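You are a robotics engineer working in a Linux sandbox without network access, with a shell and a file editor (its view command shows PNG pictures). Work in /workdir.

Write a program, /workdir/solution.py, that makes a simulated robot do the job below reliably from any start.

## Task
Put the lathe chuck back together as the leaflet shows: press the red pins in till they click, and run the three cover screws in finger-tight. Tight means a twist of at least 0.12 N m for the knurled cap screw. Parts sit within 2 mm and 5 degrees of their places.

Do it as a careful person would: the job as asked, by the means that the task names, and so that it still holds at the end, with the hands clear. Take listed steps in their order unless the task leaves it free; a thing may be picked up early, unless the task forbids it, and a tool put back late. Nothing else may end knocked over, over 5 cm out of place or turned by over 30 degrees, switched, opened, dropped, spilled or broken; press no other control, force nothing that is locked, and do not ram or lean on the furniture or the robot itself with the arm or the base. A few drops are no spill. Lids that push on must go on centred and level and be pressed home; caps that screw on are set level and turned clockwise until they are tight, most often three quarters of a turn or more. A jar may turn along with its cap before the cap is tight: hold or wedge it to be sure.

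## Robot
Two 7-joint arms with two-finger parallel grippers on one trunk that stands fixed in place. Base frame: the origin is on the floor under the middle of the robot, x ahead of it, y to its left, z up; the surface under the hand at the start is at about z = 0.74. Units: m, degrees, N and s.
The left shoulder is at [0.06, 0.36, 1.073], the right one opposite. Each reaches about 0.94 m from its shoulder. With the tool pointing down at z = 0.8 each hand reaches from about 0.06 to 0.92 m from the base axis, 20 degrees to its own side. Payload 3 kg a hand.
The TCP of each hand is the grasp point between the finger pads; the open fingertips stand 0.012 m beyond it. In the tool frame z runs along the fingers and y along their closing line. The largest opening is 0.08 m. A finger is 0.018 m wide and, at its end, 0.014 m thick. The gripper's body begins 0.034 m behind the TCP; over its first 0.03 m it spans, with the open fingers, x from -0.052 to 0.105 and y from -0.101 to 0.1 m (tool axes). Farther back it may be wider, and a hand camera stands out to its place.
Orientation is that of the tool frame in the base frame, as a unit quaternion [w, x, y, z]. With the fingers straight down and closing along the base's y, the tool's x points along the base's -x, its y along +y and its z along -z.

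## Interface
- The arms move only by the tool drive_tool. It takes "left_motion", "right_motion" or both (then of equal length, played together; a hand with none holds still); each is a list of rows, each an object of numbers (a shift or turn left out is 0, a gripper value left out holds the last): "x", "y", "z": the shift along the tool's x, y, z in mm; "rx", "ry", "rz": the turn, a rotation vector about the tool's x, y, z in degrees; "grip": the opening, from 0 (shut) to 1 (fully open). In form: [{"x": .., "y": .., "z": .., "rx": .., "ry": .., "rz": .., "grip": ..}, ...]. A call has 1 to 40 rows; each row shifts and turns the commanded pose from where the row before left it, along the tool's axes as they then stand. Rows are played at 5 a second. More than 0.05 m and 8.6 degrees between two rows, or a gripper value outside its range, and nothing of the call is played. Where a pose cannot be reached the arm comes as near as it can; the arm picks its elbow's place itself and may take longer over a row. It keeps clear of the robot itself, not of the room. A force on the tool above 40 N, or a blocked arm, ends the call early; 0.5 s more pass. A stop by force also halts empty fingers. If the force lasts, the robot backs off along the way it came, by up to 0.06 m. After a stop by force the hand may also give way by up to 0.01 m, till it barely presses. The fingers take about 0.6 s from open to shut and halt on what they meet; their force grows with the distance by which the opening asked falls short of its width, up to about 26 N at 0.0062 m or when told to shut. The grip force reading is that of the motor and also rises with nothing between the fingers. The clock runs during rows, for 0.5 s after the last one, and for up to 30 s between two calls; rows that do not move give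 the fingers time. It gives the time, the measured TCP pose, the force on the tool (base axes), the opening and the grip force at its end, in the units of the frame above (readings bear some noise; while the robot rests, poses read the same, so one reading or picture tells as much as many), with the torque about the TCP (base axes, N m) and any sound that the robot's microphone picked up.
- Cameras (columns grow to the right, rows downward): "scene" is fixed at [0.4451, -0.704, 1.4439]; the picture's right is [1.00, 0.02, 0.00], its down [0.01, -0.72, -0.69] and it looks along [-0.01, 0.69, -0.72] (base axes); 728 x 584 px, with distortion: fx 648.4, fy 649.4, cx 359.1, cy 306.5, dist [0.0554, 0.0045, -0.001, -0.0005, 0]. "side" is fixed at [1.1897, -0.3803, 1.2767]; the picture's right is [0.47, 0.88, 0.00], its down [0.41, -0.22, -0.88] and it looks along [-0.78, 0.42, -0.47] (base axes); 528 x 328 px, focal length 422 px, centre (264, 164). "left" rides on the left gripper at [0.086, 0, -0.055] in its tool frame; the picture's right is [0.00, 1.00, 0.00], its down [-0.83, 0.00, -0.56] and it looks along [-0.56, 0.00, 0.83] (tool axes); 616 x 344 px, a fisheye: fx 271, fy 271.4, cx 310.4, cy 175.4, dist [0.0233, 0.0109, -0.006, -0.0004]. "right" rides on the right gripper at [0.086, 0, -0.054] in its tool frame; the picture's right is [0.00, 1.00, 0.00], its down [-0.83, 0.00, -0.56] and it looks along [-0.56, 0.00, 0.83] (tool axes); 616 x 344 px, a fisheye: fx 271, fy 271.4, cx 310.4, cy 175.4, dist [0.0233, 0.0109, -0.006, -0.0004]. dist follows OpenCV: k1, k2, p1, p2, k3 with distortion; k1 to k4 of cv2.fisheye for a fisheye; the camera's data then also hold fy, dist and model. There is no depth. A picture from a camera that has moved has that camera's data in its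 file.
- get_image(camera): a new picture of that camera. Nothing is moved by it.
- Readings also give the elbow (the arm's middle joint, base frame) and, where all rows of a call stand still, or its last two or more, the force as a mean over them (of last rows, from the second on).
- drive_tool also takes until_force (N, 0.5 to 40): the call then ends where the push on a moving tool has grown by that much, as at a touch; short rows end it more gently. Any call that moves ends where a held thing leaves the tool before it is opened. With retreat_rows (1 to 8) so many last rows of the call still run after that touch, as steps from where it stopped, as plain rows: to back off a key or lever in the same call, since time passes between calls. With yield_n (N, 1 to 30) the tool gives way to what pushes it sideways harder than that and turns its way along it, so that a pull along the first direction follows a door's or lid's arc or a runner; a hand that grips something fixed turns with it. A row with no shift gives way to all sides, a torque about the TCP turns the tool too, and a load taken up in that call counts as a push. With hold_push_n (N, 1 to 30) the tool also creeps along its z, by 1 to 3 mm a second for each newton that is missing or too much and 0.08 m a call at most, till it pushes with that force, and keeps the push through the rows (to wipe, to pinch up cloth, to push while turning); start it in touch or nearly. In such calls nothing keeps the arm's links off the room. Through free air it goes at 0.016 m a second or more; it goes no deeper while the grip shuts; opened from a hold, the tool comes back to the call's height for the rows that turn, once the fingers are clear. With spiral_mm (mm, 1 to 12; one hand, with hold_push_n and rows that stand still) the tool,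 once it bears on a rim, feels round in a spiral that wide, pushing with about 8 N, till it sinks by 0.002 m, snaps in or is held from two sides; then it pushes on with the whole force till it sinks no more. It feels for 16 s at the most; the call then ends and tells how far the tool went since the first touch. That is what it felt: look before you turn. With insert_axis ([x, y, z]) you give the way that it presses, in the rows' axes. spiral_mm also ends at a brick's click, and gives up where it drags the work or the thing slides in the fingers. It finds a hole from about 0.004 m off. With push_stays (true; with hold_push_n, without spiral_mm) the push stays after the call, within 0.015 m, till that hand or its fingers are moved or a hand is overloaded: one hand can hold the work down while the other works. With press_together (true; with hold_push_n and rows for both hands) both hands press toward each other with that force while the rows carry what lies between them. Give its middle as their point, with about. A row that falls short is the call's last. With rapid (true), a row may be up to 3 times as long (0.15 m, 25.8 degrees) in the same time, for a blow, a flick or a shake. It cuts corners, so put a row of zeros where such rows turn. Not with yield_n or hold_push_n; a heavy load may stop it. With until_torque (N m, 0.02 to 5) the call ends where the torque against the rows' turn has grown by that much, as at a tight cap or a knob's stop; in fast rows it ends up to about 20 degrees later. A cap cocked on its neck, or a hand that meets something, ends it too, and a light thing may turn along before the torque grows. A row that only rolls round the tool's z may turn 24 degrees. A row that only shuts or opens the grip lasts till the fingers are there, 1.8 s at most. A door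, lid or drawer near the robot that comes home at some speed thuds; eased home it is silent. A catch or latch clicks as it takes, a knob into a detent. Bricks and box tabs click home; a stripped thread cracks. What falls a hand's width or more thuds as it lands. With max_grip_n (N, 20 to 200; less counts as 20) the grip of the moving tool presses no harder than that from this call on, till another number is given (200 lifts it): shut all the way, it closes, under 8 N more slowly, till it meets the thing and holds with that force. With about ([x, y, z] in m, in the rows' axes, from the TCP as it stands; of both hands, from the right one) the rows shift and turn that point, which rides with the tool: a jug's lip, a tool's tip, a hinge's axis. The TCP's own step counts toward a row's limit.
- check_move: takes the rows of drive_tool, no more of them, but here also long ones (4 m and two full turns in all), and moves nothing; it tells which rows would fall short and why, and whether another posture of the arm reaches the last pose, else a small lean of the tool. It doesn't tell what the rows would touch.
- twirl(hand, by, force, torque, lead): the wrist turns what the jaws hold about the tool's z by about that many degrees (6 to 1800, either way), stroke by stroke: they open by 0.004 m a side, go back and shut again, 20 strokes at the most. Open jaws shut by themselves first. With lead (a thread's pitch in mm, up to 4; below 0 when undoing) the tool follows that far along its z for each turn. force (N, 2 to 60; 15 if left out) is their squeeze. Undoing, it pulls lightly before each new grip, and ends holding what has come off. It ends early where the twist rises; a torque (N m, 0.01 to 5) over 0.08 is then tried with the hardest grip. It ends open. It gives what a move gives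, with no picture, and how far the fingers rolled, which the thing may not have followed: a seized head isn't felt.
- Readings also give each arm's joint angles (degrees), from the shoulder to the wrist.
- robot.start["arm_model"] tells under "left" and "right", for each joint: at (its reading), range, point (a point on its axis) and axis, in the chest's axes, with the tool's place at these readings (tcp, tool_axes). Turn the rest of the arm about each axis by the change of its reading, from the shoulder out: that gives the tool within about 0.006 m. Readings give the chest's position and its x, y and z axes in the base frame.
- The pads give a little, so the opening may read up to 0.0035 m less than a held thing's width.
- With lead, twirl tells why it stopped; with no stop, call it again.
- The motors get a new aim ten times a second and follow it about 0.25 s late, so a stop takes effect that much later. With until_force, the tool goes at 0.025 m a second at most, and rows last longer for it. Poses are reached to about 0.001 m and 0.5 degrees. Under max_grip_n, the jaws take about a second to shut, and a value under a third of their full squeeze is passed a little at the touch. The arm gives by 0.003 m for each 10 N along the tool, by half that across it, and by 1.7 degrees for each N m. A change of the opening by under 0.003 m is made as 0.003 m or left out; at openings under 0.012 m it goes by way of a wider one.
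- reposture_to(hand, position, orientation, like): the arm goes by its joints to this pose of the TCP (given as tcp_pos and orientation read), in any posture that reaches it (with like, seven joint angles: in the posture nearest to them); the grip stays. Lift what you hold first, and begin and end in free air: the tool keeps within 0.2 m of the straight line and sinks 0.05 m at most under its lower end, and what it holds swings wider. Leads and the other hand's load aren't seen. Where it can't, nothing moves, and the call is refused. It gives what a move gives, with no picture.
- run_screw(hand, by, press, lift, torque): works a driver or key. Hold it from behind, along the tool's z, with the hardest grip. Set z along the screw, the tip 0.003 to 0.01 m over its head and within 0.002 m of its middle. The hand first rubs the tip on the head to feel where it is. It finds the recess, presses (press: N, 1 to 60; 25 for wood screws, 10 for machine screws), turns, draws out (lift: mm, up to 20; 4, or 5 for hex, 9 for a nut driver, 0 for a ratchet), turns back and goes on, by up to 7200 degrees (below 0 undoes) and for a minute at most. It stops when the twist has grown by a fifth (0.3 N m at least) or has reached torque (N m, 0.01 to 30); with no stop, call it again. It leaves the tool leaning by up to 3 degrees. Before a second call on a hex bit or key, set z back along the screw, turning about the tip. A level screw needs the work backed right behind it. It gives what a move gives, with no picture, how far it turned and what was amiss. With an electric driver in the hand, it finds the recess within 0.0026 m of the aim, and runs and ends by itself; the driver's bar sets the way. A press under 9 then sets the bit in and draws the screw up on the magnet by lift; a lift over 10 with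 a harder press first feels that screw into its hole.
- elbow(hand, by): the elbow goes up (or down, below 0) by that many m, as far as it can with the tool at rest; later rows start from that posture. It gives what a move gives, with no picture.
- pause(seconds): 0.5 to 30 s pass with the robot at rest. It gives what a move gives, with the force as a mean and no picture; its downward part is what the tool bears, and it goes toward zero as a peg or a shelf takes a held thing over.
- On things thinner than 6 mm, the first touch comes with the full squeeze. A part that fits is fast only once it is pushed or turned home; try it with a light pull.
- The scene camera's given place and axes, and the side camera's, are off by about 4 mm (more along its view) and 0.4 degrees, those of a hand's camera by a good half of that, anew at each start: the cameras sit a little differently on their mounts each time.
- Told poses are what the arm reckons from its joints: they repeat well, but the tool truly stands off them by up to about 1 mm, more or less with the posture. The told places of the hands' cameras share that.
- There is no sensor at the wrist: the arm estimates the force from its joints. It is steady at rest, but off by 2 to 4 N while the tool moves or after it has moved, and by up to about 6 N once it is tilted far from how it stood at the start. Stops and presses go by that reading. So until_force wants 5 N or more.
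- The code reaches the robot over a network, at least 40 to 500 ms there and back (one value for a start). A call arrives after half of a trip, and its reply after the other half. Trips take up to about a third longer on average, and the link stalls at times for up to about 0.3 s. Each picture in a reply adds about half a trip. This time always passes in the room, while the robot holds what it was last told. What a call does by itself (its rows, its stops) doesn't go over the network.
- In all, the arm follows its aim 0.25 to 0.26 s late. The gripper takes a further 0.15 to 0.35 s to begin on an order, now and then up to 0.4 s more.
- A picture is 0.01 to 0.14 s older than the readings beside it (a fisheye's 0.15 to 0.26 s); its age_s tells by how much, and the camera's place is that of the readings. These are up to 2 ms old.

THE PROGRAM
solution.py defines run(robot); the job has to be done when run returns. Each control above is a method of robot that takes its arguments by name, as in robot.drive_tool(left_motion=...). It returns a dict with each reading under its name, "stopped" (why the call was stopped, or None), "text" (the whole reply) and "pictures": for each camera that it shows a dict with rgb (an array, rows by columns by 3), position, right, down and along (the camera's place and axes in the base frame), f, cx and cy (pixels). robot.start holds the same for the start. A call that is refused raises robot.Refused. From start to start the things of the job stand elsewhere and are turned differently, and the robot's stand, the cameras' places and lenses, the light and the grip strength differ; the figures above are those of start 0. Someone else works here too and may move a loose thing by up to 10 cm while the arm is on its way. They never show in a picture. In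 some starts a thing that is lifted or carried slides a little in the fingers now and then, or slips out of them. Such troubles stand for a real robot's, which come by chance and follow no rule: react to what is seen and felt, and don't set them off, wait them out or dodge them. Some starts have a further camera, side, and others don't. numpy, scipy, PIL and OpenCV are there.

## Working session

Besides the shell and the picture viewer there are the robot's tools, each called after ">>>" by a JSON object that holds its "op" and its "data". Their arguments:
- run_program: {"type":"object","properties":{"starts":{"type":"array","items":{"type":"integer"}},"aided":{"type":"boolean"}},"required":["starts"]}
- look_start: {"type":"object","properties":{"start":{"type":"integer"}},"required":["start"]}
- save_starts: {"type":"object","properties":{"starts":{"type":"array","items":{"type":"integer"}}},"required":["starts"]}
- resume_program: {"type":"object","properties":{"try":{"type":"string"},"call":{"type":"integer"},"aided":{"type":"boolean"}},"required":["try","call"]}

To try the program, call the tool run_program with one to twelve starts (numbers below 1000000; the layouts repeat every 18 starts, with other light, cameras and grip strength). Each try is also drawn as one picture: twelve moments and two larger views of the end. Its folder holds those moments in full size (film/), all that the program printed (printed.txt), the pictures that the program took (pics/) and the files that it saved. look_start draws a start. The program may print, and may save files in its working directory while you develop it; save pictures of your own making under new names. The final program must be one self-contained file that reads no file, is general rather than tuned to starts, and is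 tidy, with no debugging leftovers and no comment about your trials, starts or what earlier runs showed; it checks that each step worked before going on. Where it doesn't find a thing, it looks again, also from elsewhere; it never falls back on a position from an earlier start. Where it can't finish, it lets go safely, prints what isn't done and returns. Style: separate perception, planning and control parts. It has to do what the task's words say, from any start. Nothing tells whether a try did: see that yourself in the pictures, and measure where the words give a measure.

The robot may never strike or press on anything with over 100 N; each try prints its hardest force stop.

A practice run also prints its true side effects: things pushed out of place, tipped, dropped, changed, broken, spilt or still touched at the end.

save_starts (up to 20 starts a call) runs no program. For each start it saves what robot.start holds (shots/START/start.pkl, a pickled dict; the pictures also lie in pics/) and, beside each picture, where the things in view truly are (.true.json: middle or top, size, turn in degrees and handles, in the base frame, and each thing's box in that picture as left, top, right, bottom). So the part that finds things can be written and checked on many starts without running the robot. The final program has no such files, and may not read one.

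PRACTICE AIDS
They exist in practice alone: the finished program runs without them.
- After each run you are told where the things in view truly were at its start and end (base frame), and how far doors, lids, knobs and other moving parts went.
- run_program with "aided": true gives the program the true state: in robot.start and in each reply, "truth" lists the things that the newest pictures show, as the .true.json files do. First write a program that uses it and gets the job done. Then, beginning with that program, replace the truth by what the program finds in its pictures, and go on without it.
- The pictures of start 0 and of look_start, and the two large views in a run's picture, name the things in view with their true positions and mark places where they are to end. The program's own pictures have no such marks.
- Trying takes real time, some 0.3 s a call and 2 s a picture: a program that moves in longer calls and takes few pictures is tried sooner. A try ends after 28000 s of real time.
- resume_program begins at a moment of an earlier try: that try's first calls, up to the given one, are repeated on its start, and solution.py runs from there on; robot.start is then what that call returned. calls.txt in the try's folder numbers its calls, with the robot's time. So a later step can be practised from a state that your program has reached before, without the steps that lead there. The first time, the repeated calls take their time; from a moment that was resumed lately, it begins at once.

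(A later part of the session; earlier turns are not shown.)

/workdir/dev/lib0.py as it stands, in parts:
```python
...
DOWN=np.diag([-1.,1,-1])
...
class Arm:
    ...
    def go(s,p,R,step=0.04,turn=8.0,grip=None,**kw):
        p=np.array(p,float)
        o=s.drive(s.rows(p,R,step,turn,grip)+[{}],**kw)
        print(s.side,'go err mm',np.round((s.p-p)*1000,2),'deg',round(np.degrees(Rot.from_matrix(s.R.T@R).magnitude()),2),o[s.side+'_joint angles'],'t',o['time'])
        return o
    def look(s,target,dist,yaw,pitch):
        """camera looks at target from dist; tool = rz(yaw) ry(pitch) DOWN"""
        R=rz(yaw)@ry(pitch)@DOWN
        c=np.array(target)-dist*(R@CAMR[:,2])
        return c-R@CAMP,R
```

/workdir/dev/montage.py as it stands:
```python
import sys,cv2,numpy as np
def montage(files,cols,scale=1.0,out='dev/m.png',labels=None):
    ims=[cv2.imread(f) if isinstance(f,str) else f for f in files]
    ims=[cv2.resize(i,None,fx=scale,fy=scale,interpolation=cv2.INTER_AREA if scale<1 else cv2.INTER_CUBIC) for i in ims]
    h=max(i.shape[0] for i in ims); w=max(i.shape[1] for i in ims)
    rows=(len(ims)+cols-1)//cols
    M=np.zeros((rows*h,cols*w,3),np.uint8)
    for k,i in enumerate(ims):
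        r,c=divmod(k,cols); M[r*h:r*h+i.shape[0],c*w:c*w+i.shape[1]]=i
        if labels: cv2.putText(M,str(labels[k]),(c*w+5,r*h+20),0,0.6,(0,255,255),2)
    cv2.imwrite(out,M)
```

>>> {"op": "run_program", "data": {"starts": [0]}}

```text
start 0: the program ran to its end; ended at 21 s after 19 calls; force stops 0; side effects: none; picture: runs/002_start0/film.png
truly, at the start (base frame, m): scroll gear middle [0.609, 0.278, 0.752], turned 50.0 degrees; thrust ring middle [0.364, 0.267, 0.744], turned 50.0 degrees; back cover middle [0.561, 0.497, 0.75], turned -104.0 degrees; pinion middle [0.37, -0.135, 0.761], turned -77.0 degrees; pinion middle [0.384, -0.198, 0.761], turned -77.0 degrees; pinion middle [0.399, -0.262, 0.761], turned -77.0 degrees; retaining pin middle [0.571, -0.294, 0.746], turned -95.0 degrees; knurled cap screw middle [0.669, 0.166, 0.748], turned 59.0 degrees; retaining pin middle [0.684, -0.002, 0.746], turned -132.0 degrees; knurled cap screw middle [0.357, -0.034, 0.748], turned 94.0 degrees; retaining pin middle [0.64, -0.072, 0.746], turned -151.0 degrees; knurled cap screw middle [0.487, -0.352, 0.748], turned 40.0 degrees; parts block middle [0.427, -0.188, 0.749], turned -77.0 degrees; leaflet middle [0.845, 0.052, 0.873], turned -80.0 degrees
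truly, at the end (base frame, m): scroll gear middle [0.609, 0.278, 0.752], turned 50.0 degrees; thrust ring middle [0.364, 0.267, 0.744], turned 50.0 degrees; back cover middle [0.561, 0.497, 0.75], turned -104.0 degrees; pinion middle [0.37, -0.135, 0.761], turned -77.0 degrees; pinion middle [0.384, -0.198, 0.761], turned -77.0 degrees; pinion middle [0.399, -0.262, 0.761], turned -77.0 degrees; retaining pin middle [0.571, -0.294, 0.746], turned -95.0 degrees; knurled cap screw middle [0.669, 0.166, 0.748], turned 59.0 degrees; retaining pin middle [0.684, -0.002, 0.746], turned -132.0 degrees; knurled cap screw middle [0.357, -0.034, 0.748], turned 94.0 degrees; retaining pin middle [0.64, -0.072, 0.746], turned -151.0 degrees; knurled cap screw middle [0.487, -0.352, 0.748], turned 40.0 degrees; leaflet middle [0.845, 0.052, 0.873], turned -80.0 degrees; cutting fluid bottle middle [1.085, -0.21, 0.961], turned 90.0 degrees; measuring jug middle [1.115, -0.06, 0.922], turned 120.0 degrees; parts block middle [0.427, -0.188, 0.749], turned -77.0 degrees
truly, parts that move: spray bottle trigger turns from 0 (shut) to 20 (open) degrees: -0 at the start, -0 to -0 on the way, -0 at the end
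right go err mm [-0.2 -0.4 -0.1] deg 0.16 [0.8, -37.7, -7.0, 153.8, -4.7, 63.7, -2.7] t 1.7
time: 1.7
left_tcp_pos: [0.5954, 0.183, 1.0944]
left_orientation: [0.0, -0.001, 1.0, 0.0]
left_force: [0.0, 0.9, 1.5]
left_ft_torque: [-0.07, -0.05, -0.1]
left_width: 0.08
left_grip_force: 0.0
left_joint angles: [12.7, 1.8, 5.6, 112.8, -0.2, 65.4, 18.5]
left_elbow: [0.1481, 0.332, 1.3862]
right_tcp_pos: [0.3998, -0.4004, 1.0699]
right_orientation: [0.001, -0.001, 1.0, 0.0]
right_force: [-0.4, -0.4, -1.2]
right_ft_torque: [0.26, 0.15, -0.11]
right_width: 0.08
right_grip_force: 0.1
right_joint angles: [0.8, -37.7, -7.0, 153.8, -4.7, 63.7, -2.7]
right_elbow: [-0.0679, -0.3721, 1.373]
right joints allow a turn about the tool's z of: [180.0, -260.0]
chest position: [-0.0002, -0.0002, 1.073]
chest axes: [[1.0, -0.0001, 0.0], [0.0001, 1.0, 0.0], [0.0, 0.0, 1.0]]
dict_keys(['stopped', 'text', 'time', 'left_tcp_pos', 'left_orientation', 'left_force', 'left_ft_torque', 'left_width', 'left_grip_force', 'left_joint angles', 'left_elbow', 'right_tcp_pos', 'right_orientation', 'right_force', 'right_ft_torque', 'right_width', 'right_grip_force', 'right_joint angles', 'right_elbow', "right joints allow a turn about the tool's z of", 'chest position', 'chest axes', 'pictures']) dict_keys([])
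left go err mm [-0.21  0.31 -0.42] deg 0.26 [14.1, 31.5, 1.6, 81.1, -9.1, 54.2, 30.0] t 3.8
left go err mm [-0.09 -0.76  0.68] deg 0.49 [23.1, 49.8, 2.2, 49.9, -10.5, 68.1, 36.9] t 6.0
left go err mm [-18.86 100.66   0.28] deg 0.17 [26.0, 62.4, 0.6, 27.4, -9.5, 78.2, 37.0] t 7.4
left go err mm [ 0.16 -0.36 -0.52] deg 0.14 [20.3, 28.4, -4.3, 96.5, -6.9, 42.0, 31.3] t 9.9
left go err mm [-0.22  0.16 -0.32] deg 0.25 [28.1, 41.5, -3.3, 74.4, -8.5, 52.1, 40.3] t 12.1
left go err mm [-6.49 32.59  0.28] deg 0.14 [32.7, 66.9, -3.3, 29.1, -7.0, 72.9, 43.2] t 14.1
left go err mm [ 0.22 -0.34 -0.32] deg 0.21 [25.4, 28.5, -8.1, 107.8, -6.0, 30.7, 33.6] t 17.0
left go err mm [-0.65  0.49 -0.22] deg 0.26 [33.2, 39.8, -7.3, 88.2, -7.1, 40.5, 43.2] t 19.0
left go err mm [-0.32  0.01 -0.62] deg 0.18 [38.1, 62.2, -5.9, 47.6, -6.3, 59.9, 48.2] t 21.0
taken dict_keys(['stopped', 'text', 'taken', 'pictures'])
```

```bash
cd /workdir; ls -R runs/002_start0 | head -80; cat runs/002_start0/calls.txt | cut -c1-200 | head; python3 -c "
import sys,glob; sys.path.insert(0,'dev')
from montage import *
f=sorted(glob.glob('runs/002_start0/pics/*left.png'))[-9:]
montage([cv2.rotate(cv2.imread(x),cv2.ROTATE_180) for x in f],3,1.05,'dev/m1.png')
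"
```

```text
runs/002_start0:
calls.txt
film
film.png
pics
printed.txt
solution.py

runs/002_start0/film:
00_0s.png
01_0s.png
02_6s.png
03_6s.png
04_6s.png
05_12s.png
06_12s.png
07_17s.png
08_17s.png
09_17s.png
10_21s.png
11_21s.png

runs/002_start0/pics:
000_left.json
000_left.png
000_right.json
000_right.png
000_scene.json
000_scene.png
000_side.json
000_side.png
003_left.json
003_left.png
006_left.json
006_left.png
008_left.json
008_left.png
010_left.json
010_left.png
013_left.json
013_left.png
015_left.json
015_left.png
017_left.json
017_left.png
020_left.json
020_left.png
022_left.json
022_left.png
1 1.7 s drive_tool
2 3.8 s drive_tool
3 4.1 s get_image
4 6.0 s drive_tool
5 6.2 s get_image
6 7.4 s drive_tool
7 7.6 s get_image
8 9.9 s drive_tool
9 10.1 s get_image
10 12.1 s drive_tool
```

View /workdir/dev/m1.png

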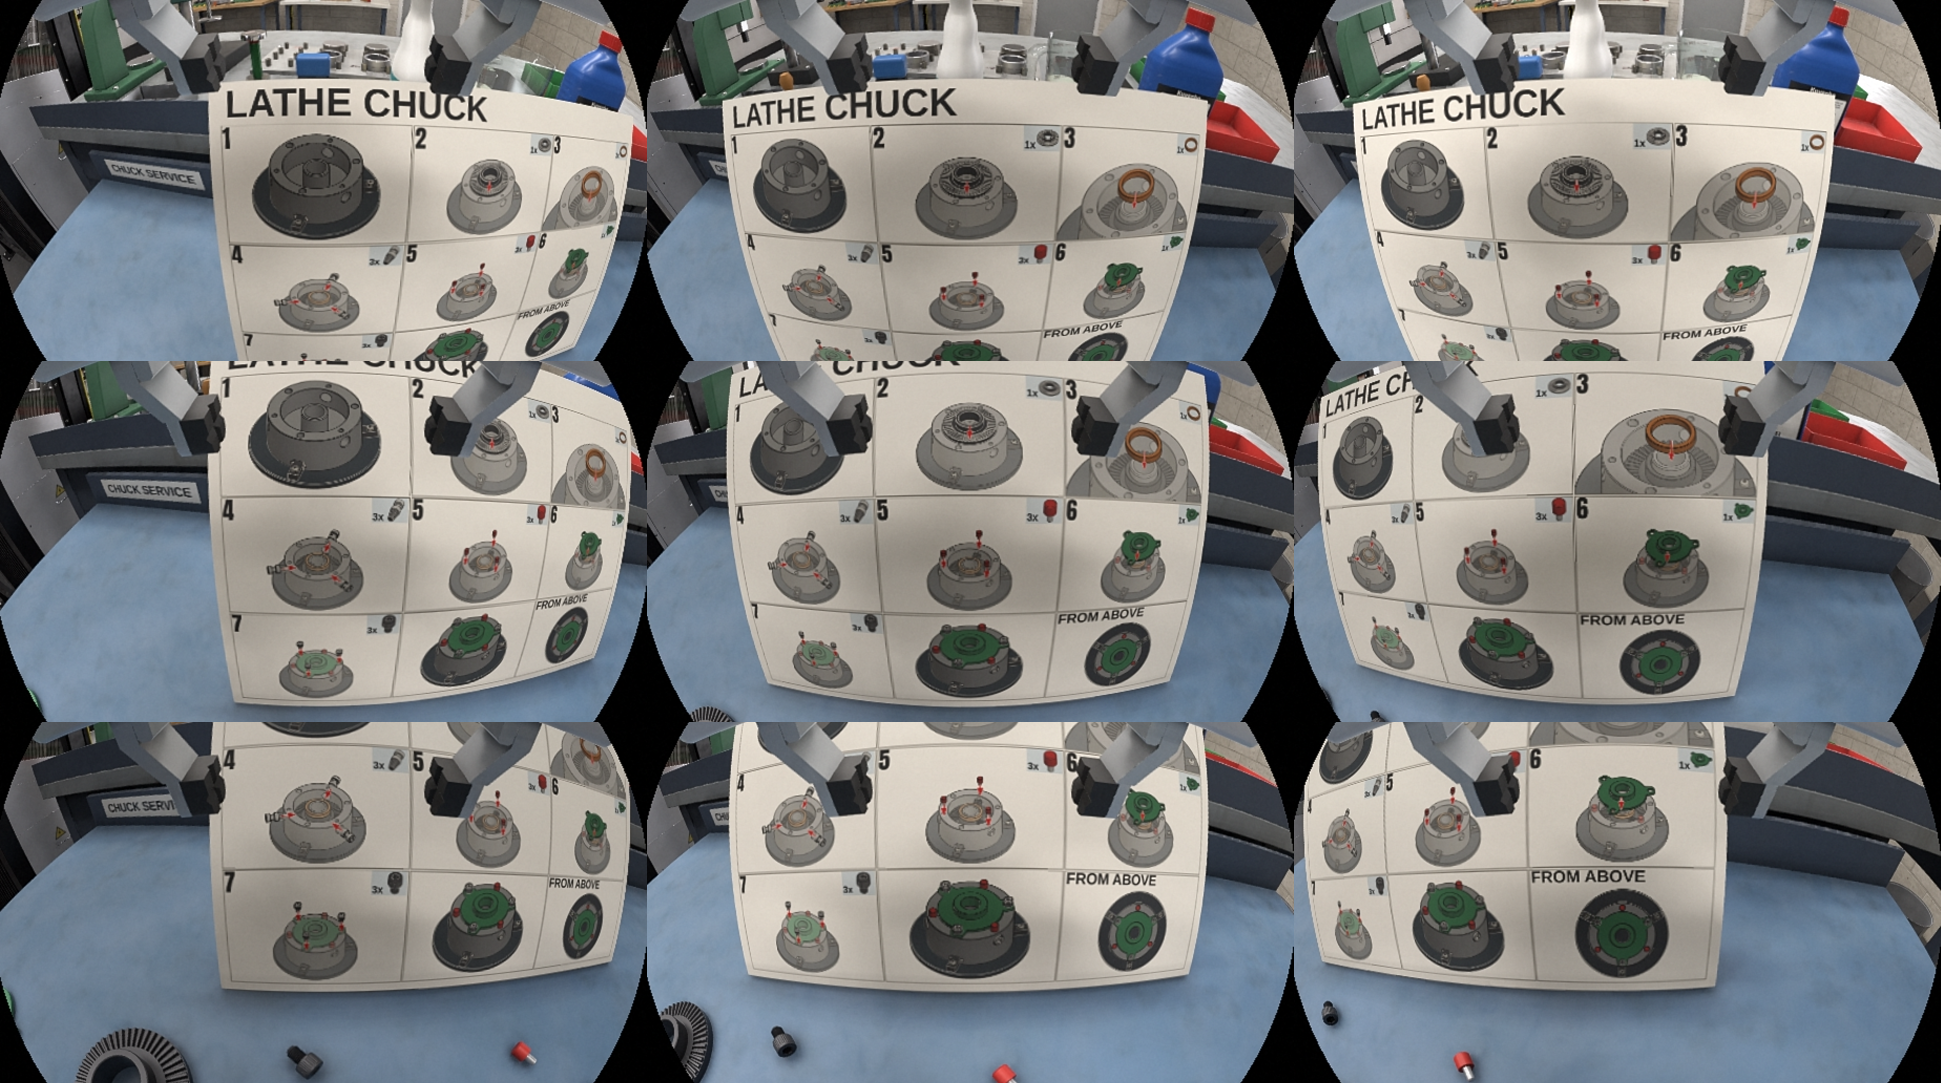

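```bash
cd /workdir; python3 -c "
import sys,glob; sys.path.insert(0,'dev')
from montage import *
f=sorted(glob.glob('runs/002_start0/pics/*left.png'))[-9:]
I=[cv2.rotate(cv2.imread(x),cv2.ROTATE_180) for x in f]
c=lambda i,x,y:I[i][y:y+130,x:x+190]
montage([c(1,215,110),c(5,210,5),c(6,205,15),c(7,215,15),c(8,215,15),c(6,205,135),c(7,215,135),c(8,215,135)],3,3.2,'dev/m1.png')
"
cat > dev/e2.py <<'E'
def run(robot):
    st={'last':robot.start}; L=Arm(robot,'left',st); Rr=Arm(robot,'right',st)
    def snap(a):
        o=robot.get_image(camera=a.side); return o
    o=Rr.go([0.40,-0.40,1.07],DOWN)
    C=np.array([0.545,0.105,0.80])
    for yaw,pitch,d in [(0,0,0.2),(0,15,0.17),(-60,0,0.17),(-120,0,0.17),(-60,34,0.2),(0,34,0.2),(60,0,0.17),(120,0,0.17)]:
        p,R=L.look(C,d,yaw,pitch); L.go(p,R); snap(L)
    L.go([0.5,0.25,1.0],DOWN)
    for c,d in [([0.609,0.278,0.752],0.15),([0.364,0.267,0.744],0.14),([0.561,0.497,0.75],0.15)]:
        for yaw,pitch in [(0,0),(-90,0)]:
            p,R=L.look(c,d,yaw,pitch); L.go(p,R); snap(L)
        L.go(L.p+[0,0,0.1],DOWN)
    L.go([0.45,0.45,1.07],DOWN)
    for c,d,ys in [([0.384,-0.198,0.761],0.125,(13,103)),([0.47,-0.18,0.758],0.14,(13,)),([0.571,-0.294,0.746],0.11,(-5,85)),([0.487,-0.352,0.748],0.11,(40,-50))]:
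        for yaw in ys:
            p,R=Rr.look(c,d,yaw,0); Rr.go(p+[0,0,0.05],R); Rr.go(p,R); snap(Rr); Rr.go(p+[0,0,0.05],R)
E
cat dev/lib0.py dev/e2.py > solution.py
```

```text
(no output)
```

View /workdir/dev/m1.png

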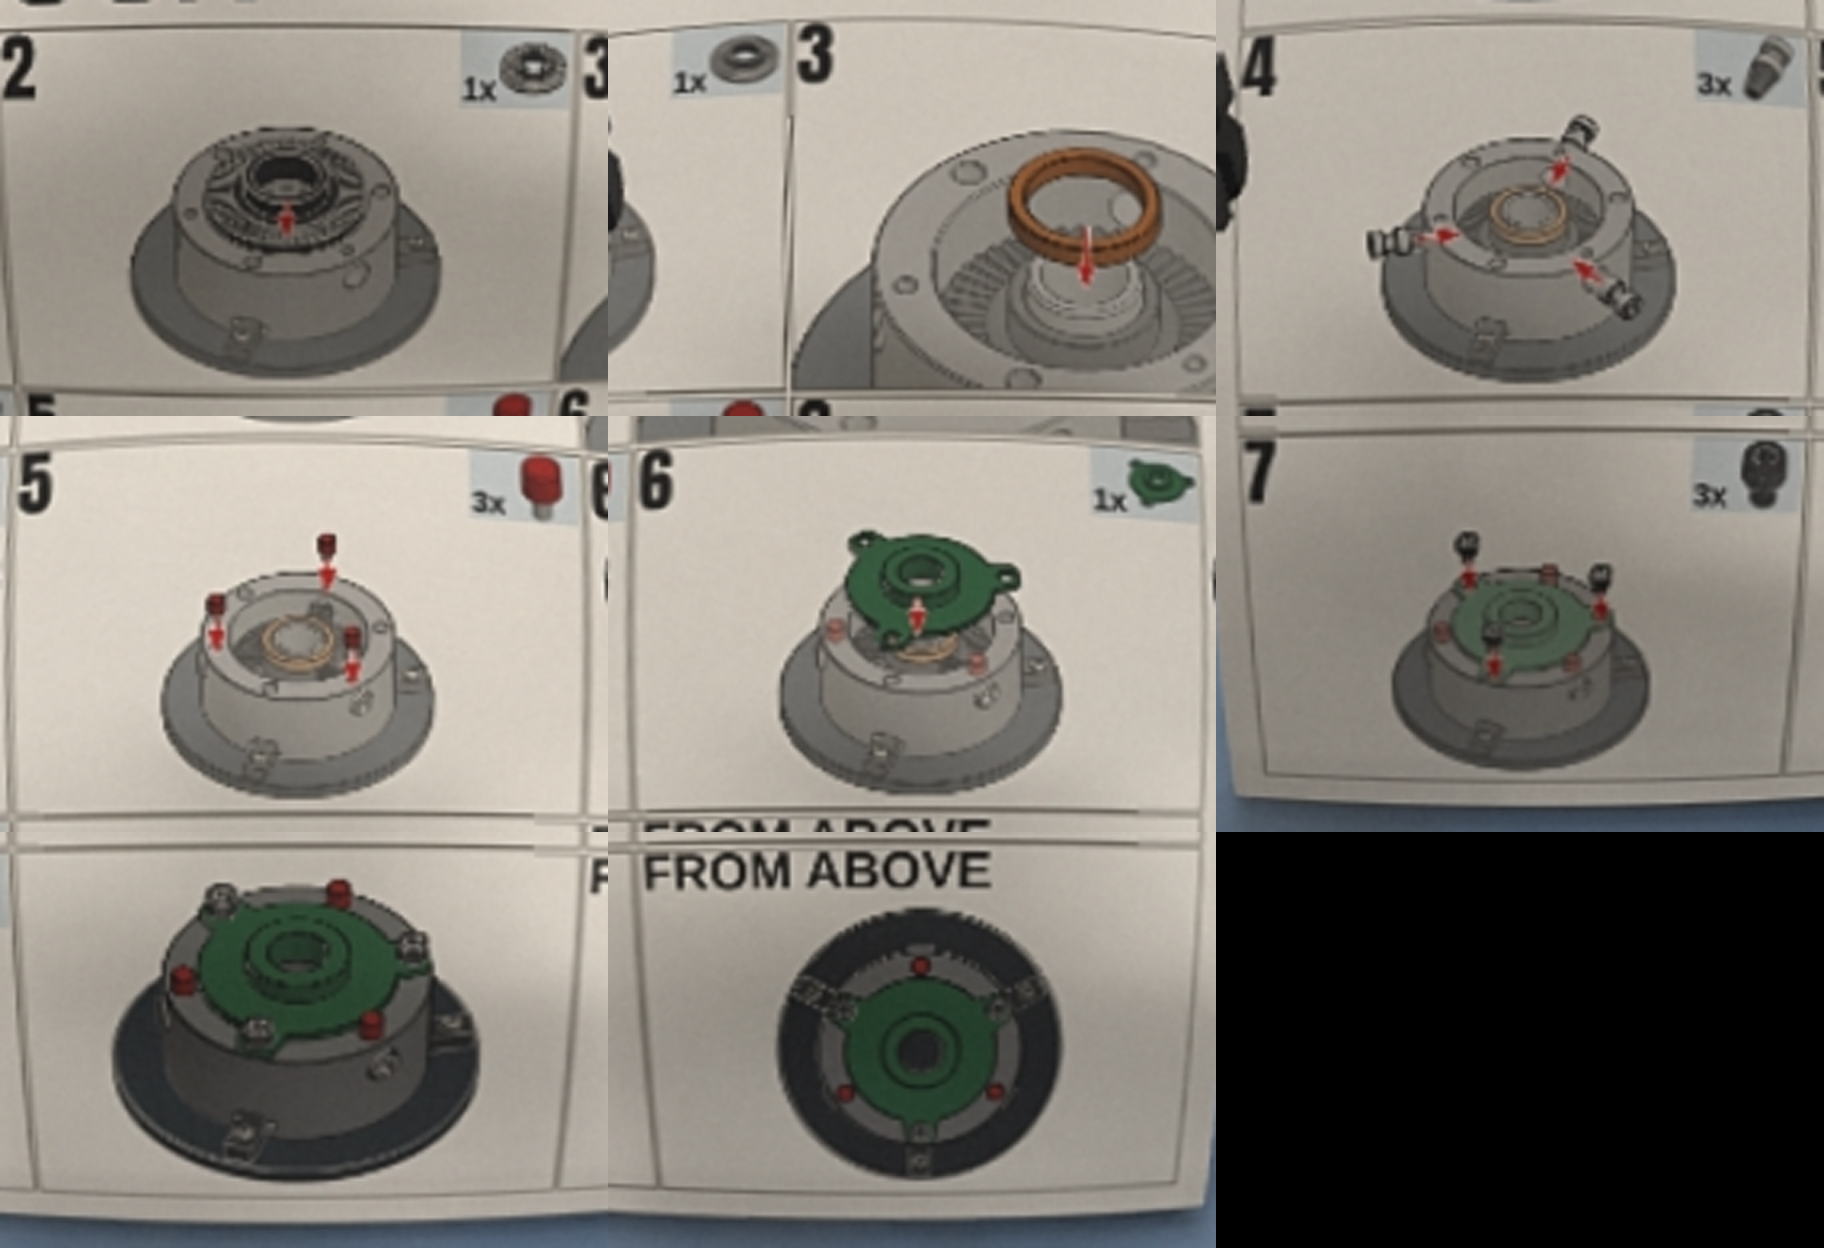

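>>> {"op": "run_program", "data": {"starts": [0]}}

```text
start 0: the program ran to its end; ended at 99 s after 62 calls; force stops 0; side effects: none; picture: runs/003_start0/film.png
truly, at the start (base frame, m): scroll gear middle [0.609, 0.278, 0.752], turned 50.0 degrees; thrust ring middle [0.364, 0.267, 0.744], turned 50.0 degrees; back cover middle [0.561, 0.497, 0.75], turned -104.0 degrees; pinion middle [0.37, -0.135, 0.761], turned -77.0 degrees; pinion middle [0.384, -0.198, 0.761], turned -77.0 degrees; pinion middle [0.399, -0.262, 0.761], turned -77.0 degrees; retaining pin middle [0.571, -0.294, 0.746], turned -95.0 degrees; knurled cap screw middle [0.669, 0.166, 0.748], turned 59.0 degrees; retaining pin middle [0.684, -0.002, 0.746], turned -132.0 degrees; knurled cap screw middle [0.357, -0.034, 0.748], turned 94.0 degrees; retaining pin middle [0.64, -0.072, 0.746], turned -151.0 degrees; knurled cap screw middle [0.487, -0.352, 0.748], turned 40.0 degrees; parts block middle [0.427, -0.188, 0.749], turned -77.0 degrees; leaflet middle [0.845, 0.052, 0.873], turned -80.0 degrees
truly, at the end (base frame, m): scroll gear middle [0.609, 0.278, 0.752], turned 50.0 degrees; thrust ring middle [0.364, 0.267, 0.744], turned 50.0 degrees; back cover middle [0.561, 0.497, 0.75], turned -104.0 degrees; pinion middle [0.37, -0.135, 0.761], turned -77.0 degrees; pinion middle [0.384, -0.198, 0.761], turned -77.0 degrees; pinion middle [0.399, -0.262, 0.761], turned -77.0 degrees; retaining pin middle [0.571, -0.294, 0.746], turned -95.0 degrees; knurled cap screw middle [0.669, 0.166, 0.748], turned 59.0 degrees; retaining pin middle [0.684, -0.002, 0.746], turned -132.0 degrees; knurled cap screw middle [0.357, -0.034, 0.748], turned 94.0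 degrees; retaining pin middle [0.64, -0.072, 0.746], turned -151.0 degrees; knurled cap screw middle [0.487, -0.352, 0.748], turned 40.0 degrees; parts block middle [0.427, -0.188, 0.749], turned -77.0 degrees
48.3, 12.4, -37.8] t 42.3
left go err mm [-0.4  0.2 -0.7] deg 0.4 [56.4, -27.7, -46.7, 168.1, -34.3, 37.1, 42.0] t 45.9
left go err mm [ 1.6  -1.5  -0.25] deg 0.34 [115.4, -32.3, -133.8, 130.0, -43.2, 34.1, 14.4] t 49.0
left go err mm [ 0.   -0.5   0.65] deg 0.16 [103.4, -41.4, -121.6, 128.9, -57.1, 42.2, -67.2] t 52.7
left go err mm [ 0.   0.2 -0.7] deg 0.28 [100.9, -18.5, -116.3, 132.3, -24.9, 41.8, 2.3] t 56.3
left go err mm [ 0.7 -1.1  1. ] deg 0.4 [113.4, 39.1, -132.1, 143.1, 30.2, 68.7, -37.8] t 58.5
right go err mm [0.85 0.26 0.72] deg 0.27 [16.2, -2.4, 10.0, 160.2, 1.1, 22.4, 12.3] t 61.0
right go err mm [ 0.85 -0.04 -0.38] deg 0.39 [16.5, 8.4, 7.9, 159.4, -6.7, 12.1, 18.0] t 62.3
right go err mm [ 0.05 -0.34 -0.28] deg 0.29 [15.4, -2.4, 10.8, 160.3, 1.2, 22.2, 12.2] t 64.0
right go err mm [-0.16 -0.45 -0.28] deg 0.33 [21.7, -4.0, 7.6, 162.5, 2.2, 21.3, -75.9] t 67.2
right go err mm [-0.16  0.35 -0.38] deg 0.37 [22.0, 7.1, 6.1, 161.6, -3.9, 11.1, -71.2] t 68.5
right go err mm [ 0.24 -0.25  0.72] deg 0.35 [21.5, -4.1, 7.8, 162.2, 1.0, 22.1, -74.7] t 70.1
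right go err mm [0.87 0.55 0.22] deg 0.34 [19.1, 6.2, 4.3, 146.1, -1.4, 27.7, 11.8] t 73.4
right go err mm [-0.73 -0.65 -0.18] deg 0.56 [18.9, 14.3, 4.1, 145.9, -2.1, 19.8, 11.5] t 74.7
right go err mm [-0.23  0.25 -0.08] deg 0.29 [18.9, 6.2, 4.5, 146.1, -1.4, 27.8, 11.8] t 76.3
right go err mm [ 0.01 -0.49 -0.17] deg 0.45 [9.3, 21.7, -2.4, 129.5, 2.6, 28.8, 10.1] t 78.2
right go err mm [-0.09  0.21  0.33] deg 0.38 [9.4, 28.7, -2.3, 128.1, 2.3, 23.2, 10.0] t 79.5
right go err mm [-0.29  0.61 -0.37] deg 0.42 [9.9, 21.7, -2.9, 129.6, 1.8, 28.5, 11.0] t 81.1
right go err mm [ 0.59 -0.29 -0.27] deg 0.53 [-5.8, 20.4, 14.6, 132.9, -10.4, 27.5, -68.3] t 84.5
right go err mm [-0.41 -0.09 -0.27] deg 0.46 [-2.9, 27.6, 11.1, 131.5, -14.4, 22.0, -64.2] t 85.8
right go err mm [-0.21 -0.39 -0.27] deg 0.17 [-5.5, 20.3, 14.4, 132.9, -11.1, 27.9, -67.2] t 87.3
right go err mm [ 0.28 -0.14  0.33] deg 0.48 [-4.7, 10.8, 7.1, 147.5, -2.7, 21.9, -35.3] t 89.4
right go err mm [-0.02 -0.14 -0.17] deg 0.2 [-2.7, 19.6, 4.5, 146.2, -6.5, 14.2, -32.1] t 90.8
right go err mm [ 0.38  0.36 -0.27] deg 0.26 [-4.4, 10.9, 6.9, 147.4, -3.7, 21.9, -34.3] t 92.3
right go err mm [-0.24 -0.58  0.13] deg 0.41 [6.0, 10.3, -6.8, 148.5, 4.0, 21.0, 45.4] t 95.6
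right go err mm [0.26 0.52 0.03] deg 0.38 [5.5, 19.4, -5.4, 146.6, 6.2, 14.3, 44.6] t 96.9
right go err mm [ 0.16 -0.68  0.53] deg 0.33 [6.5, 10.4, -7.3, 148.3, 4.1, 21.5, 45.3] t 98.5
```

```bash
cd /workdir; head -16 runs/003_start0/printed.txt; python3 -c "
import sys,glob; sys.path.insert(0,'dev')
from montage import *
f=sorted(glob.glob('runs/003_start0/pics/*left.png'))[1:]
print(f)
montage([cv2.imread(x)[:,100:520] for x in f[:8]],3,1.55,'dev/m1.png',[x[-12:-9] for x in f])
g=sorted(glob.glob('runs/003_start0/pics/*right.png'))[1:]
print(g)
montage([cv2.imread(x)[60:290,170:450] for x in f[8:]+g][:13],4,1.75,'dev/m2.png')
"
```

```text
right go err mm [-0.2 -0.4 -0.1] deg 0.16 [0.8, -37.7, -7.0, 153.8, -4.7, 63.7, -2.7] t 1.7
left go err mm [0.1 0.2 0. ] deg 0.11 [18.6, 10.1, 10.3, 132.2, -3.0, 37.9, 31.3] t 3.8
left go err mm [ 0.53  0.2  -0.23] deg 0.24 [15.4, 23.6, 10.5, 113.8, 2.9, 56.6, 23.6] t 5.5
left go err mm [-0.33 -0.56  0.01] deg 0.48 [9.9, 15.6, 17.2, 129.4, -8.4, 35.8, -26.8] t 8.3
left go err mm [-0.47  0.74 -0.09] deg 0.36 [0.5, 17.9, 25.9, 127.4, -12.7, 37.2, -84.7] t 11.3
left go err mm [ 0.14 -0.95 -0.3 ] deg 0.28 [24.7, 36.4, 12.4, 89.7, -20.0, 87.4, -16.1] t 14.3
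left go err mm [0.87 0.9  0.2 ] deg 0.31 [16.0, 36.4, 7.0, 89.0, 8.6, 86.3, 20.0] t 17.1
left go err mm [-0.53 -0.64  1.31] deg 0.15 [32.6, 15.8, -3.8, 127.9, 1.9, 36.3, 87.3] t 20.1
left go err mm [-0.37  0.16 -1.19] deg 0.16 [88.7, 35.6, -61.9, 123.3, 44.1, 47.5, 118.6] t 22.9
left go err mm [-0.2 -0.2  0.9] deg 0.43 [138.6, 18.6, -125.1, 141.5, 19.3, 50.9, -0.3] t 27.1
left go err mm [-0.5  -0.4  -0.95] deg 0.49 [141.2, -36.9, -134.0, 122.6, -43.4, 38.9, 37.3] t 29.2
left go err mm [0.2  0.5  0.15] deg 0.23 [130.2, -46.2, -121.9, 121.6, -57.7, 46.4, -44.2] t 32.8
left go err mm [ 0.   0.2 -0.4] deg 0.28 [130.2, -25.7, -120.1, 124.0, -30.8, 46.9, 29.8] t 36.4
left go err mm [-0.12  0.1  -0.98] deg 0.0 [130.7, -10.4, -126.2, 165.4, -45.1, 11.8, 48.4] t 38.7
left go err mm [0.5  0.82 0.42] deg 0.27 [126.8, -10.7, -121.6, 165.9, -48.3, 12.4, -37.8] t 42.3
left go err mm [-0.4  0.2 -0.7] deg 0.4 [56.4, -27.7, -46.7, 168.1, -34.3, 37.1, 42.0] t 45.9
['runs/003_start0/pics/003_left.png', 'runs/003_start0/pics/006_left.png', 'runs/003_start0/pics/008_left.png', 'runs/003_start0/pics/011_left.png', 'runs/003_start0/pics/013_left.png', 'runs/003_start0/pics/016_left.png', 'runs/003_start0/pics/018_left.png', 'runs/003_start0/pics/021_left.png', 'runs/003_start0/pics/025_left.png', 'runs/003_start0/pics/027_left.png', 'runs/003_start0/pics/031_left.png', 'runs/003_start0/pics/034_left.png', 'runs/003_start0/pics/038_left.png', 'runs/003_start0/pics/040_left.png']
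['runs/003_start0/pics/047_right.png', 'runs/003_start0/pics/052_right.png', 'runs/003_start0/pics/057_right.png', 'runs/003_start0/pics/061_right.png', 'runs/003_start0/pics/066_right.png', 'runs/003_start0/pics/071_right.png', 'runs/003_start0/pics/076_right.png']
```

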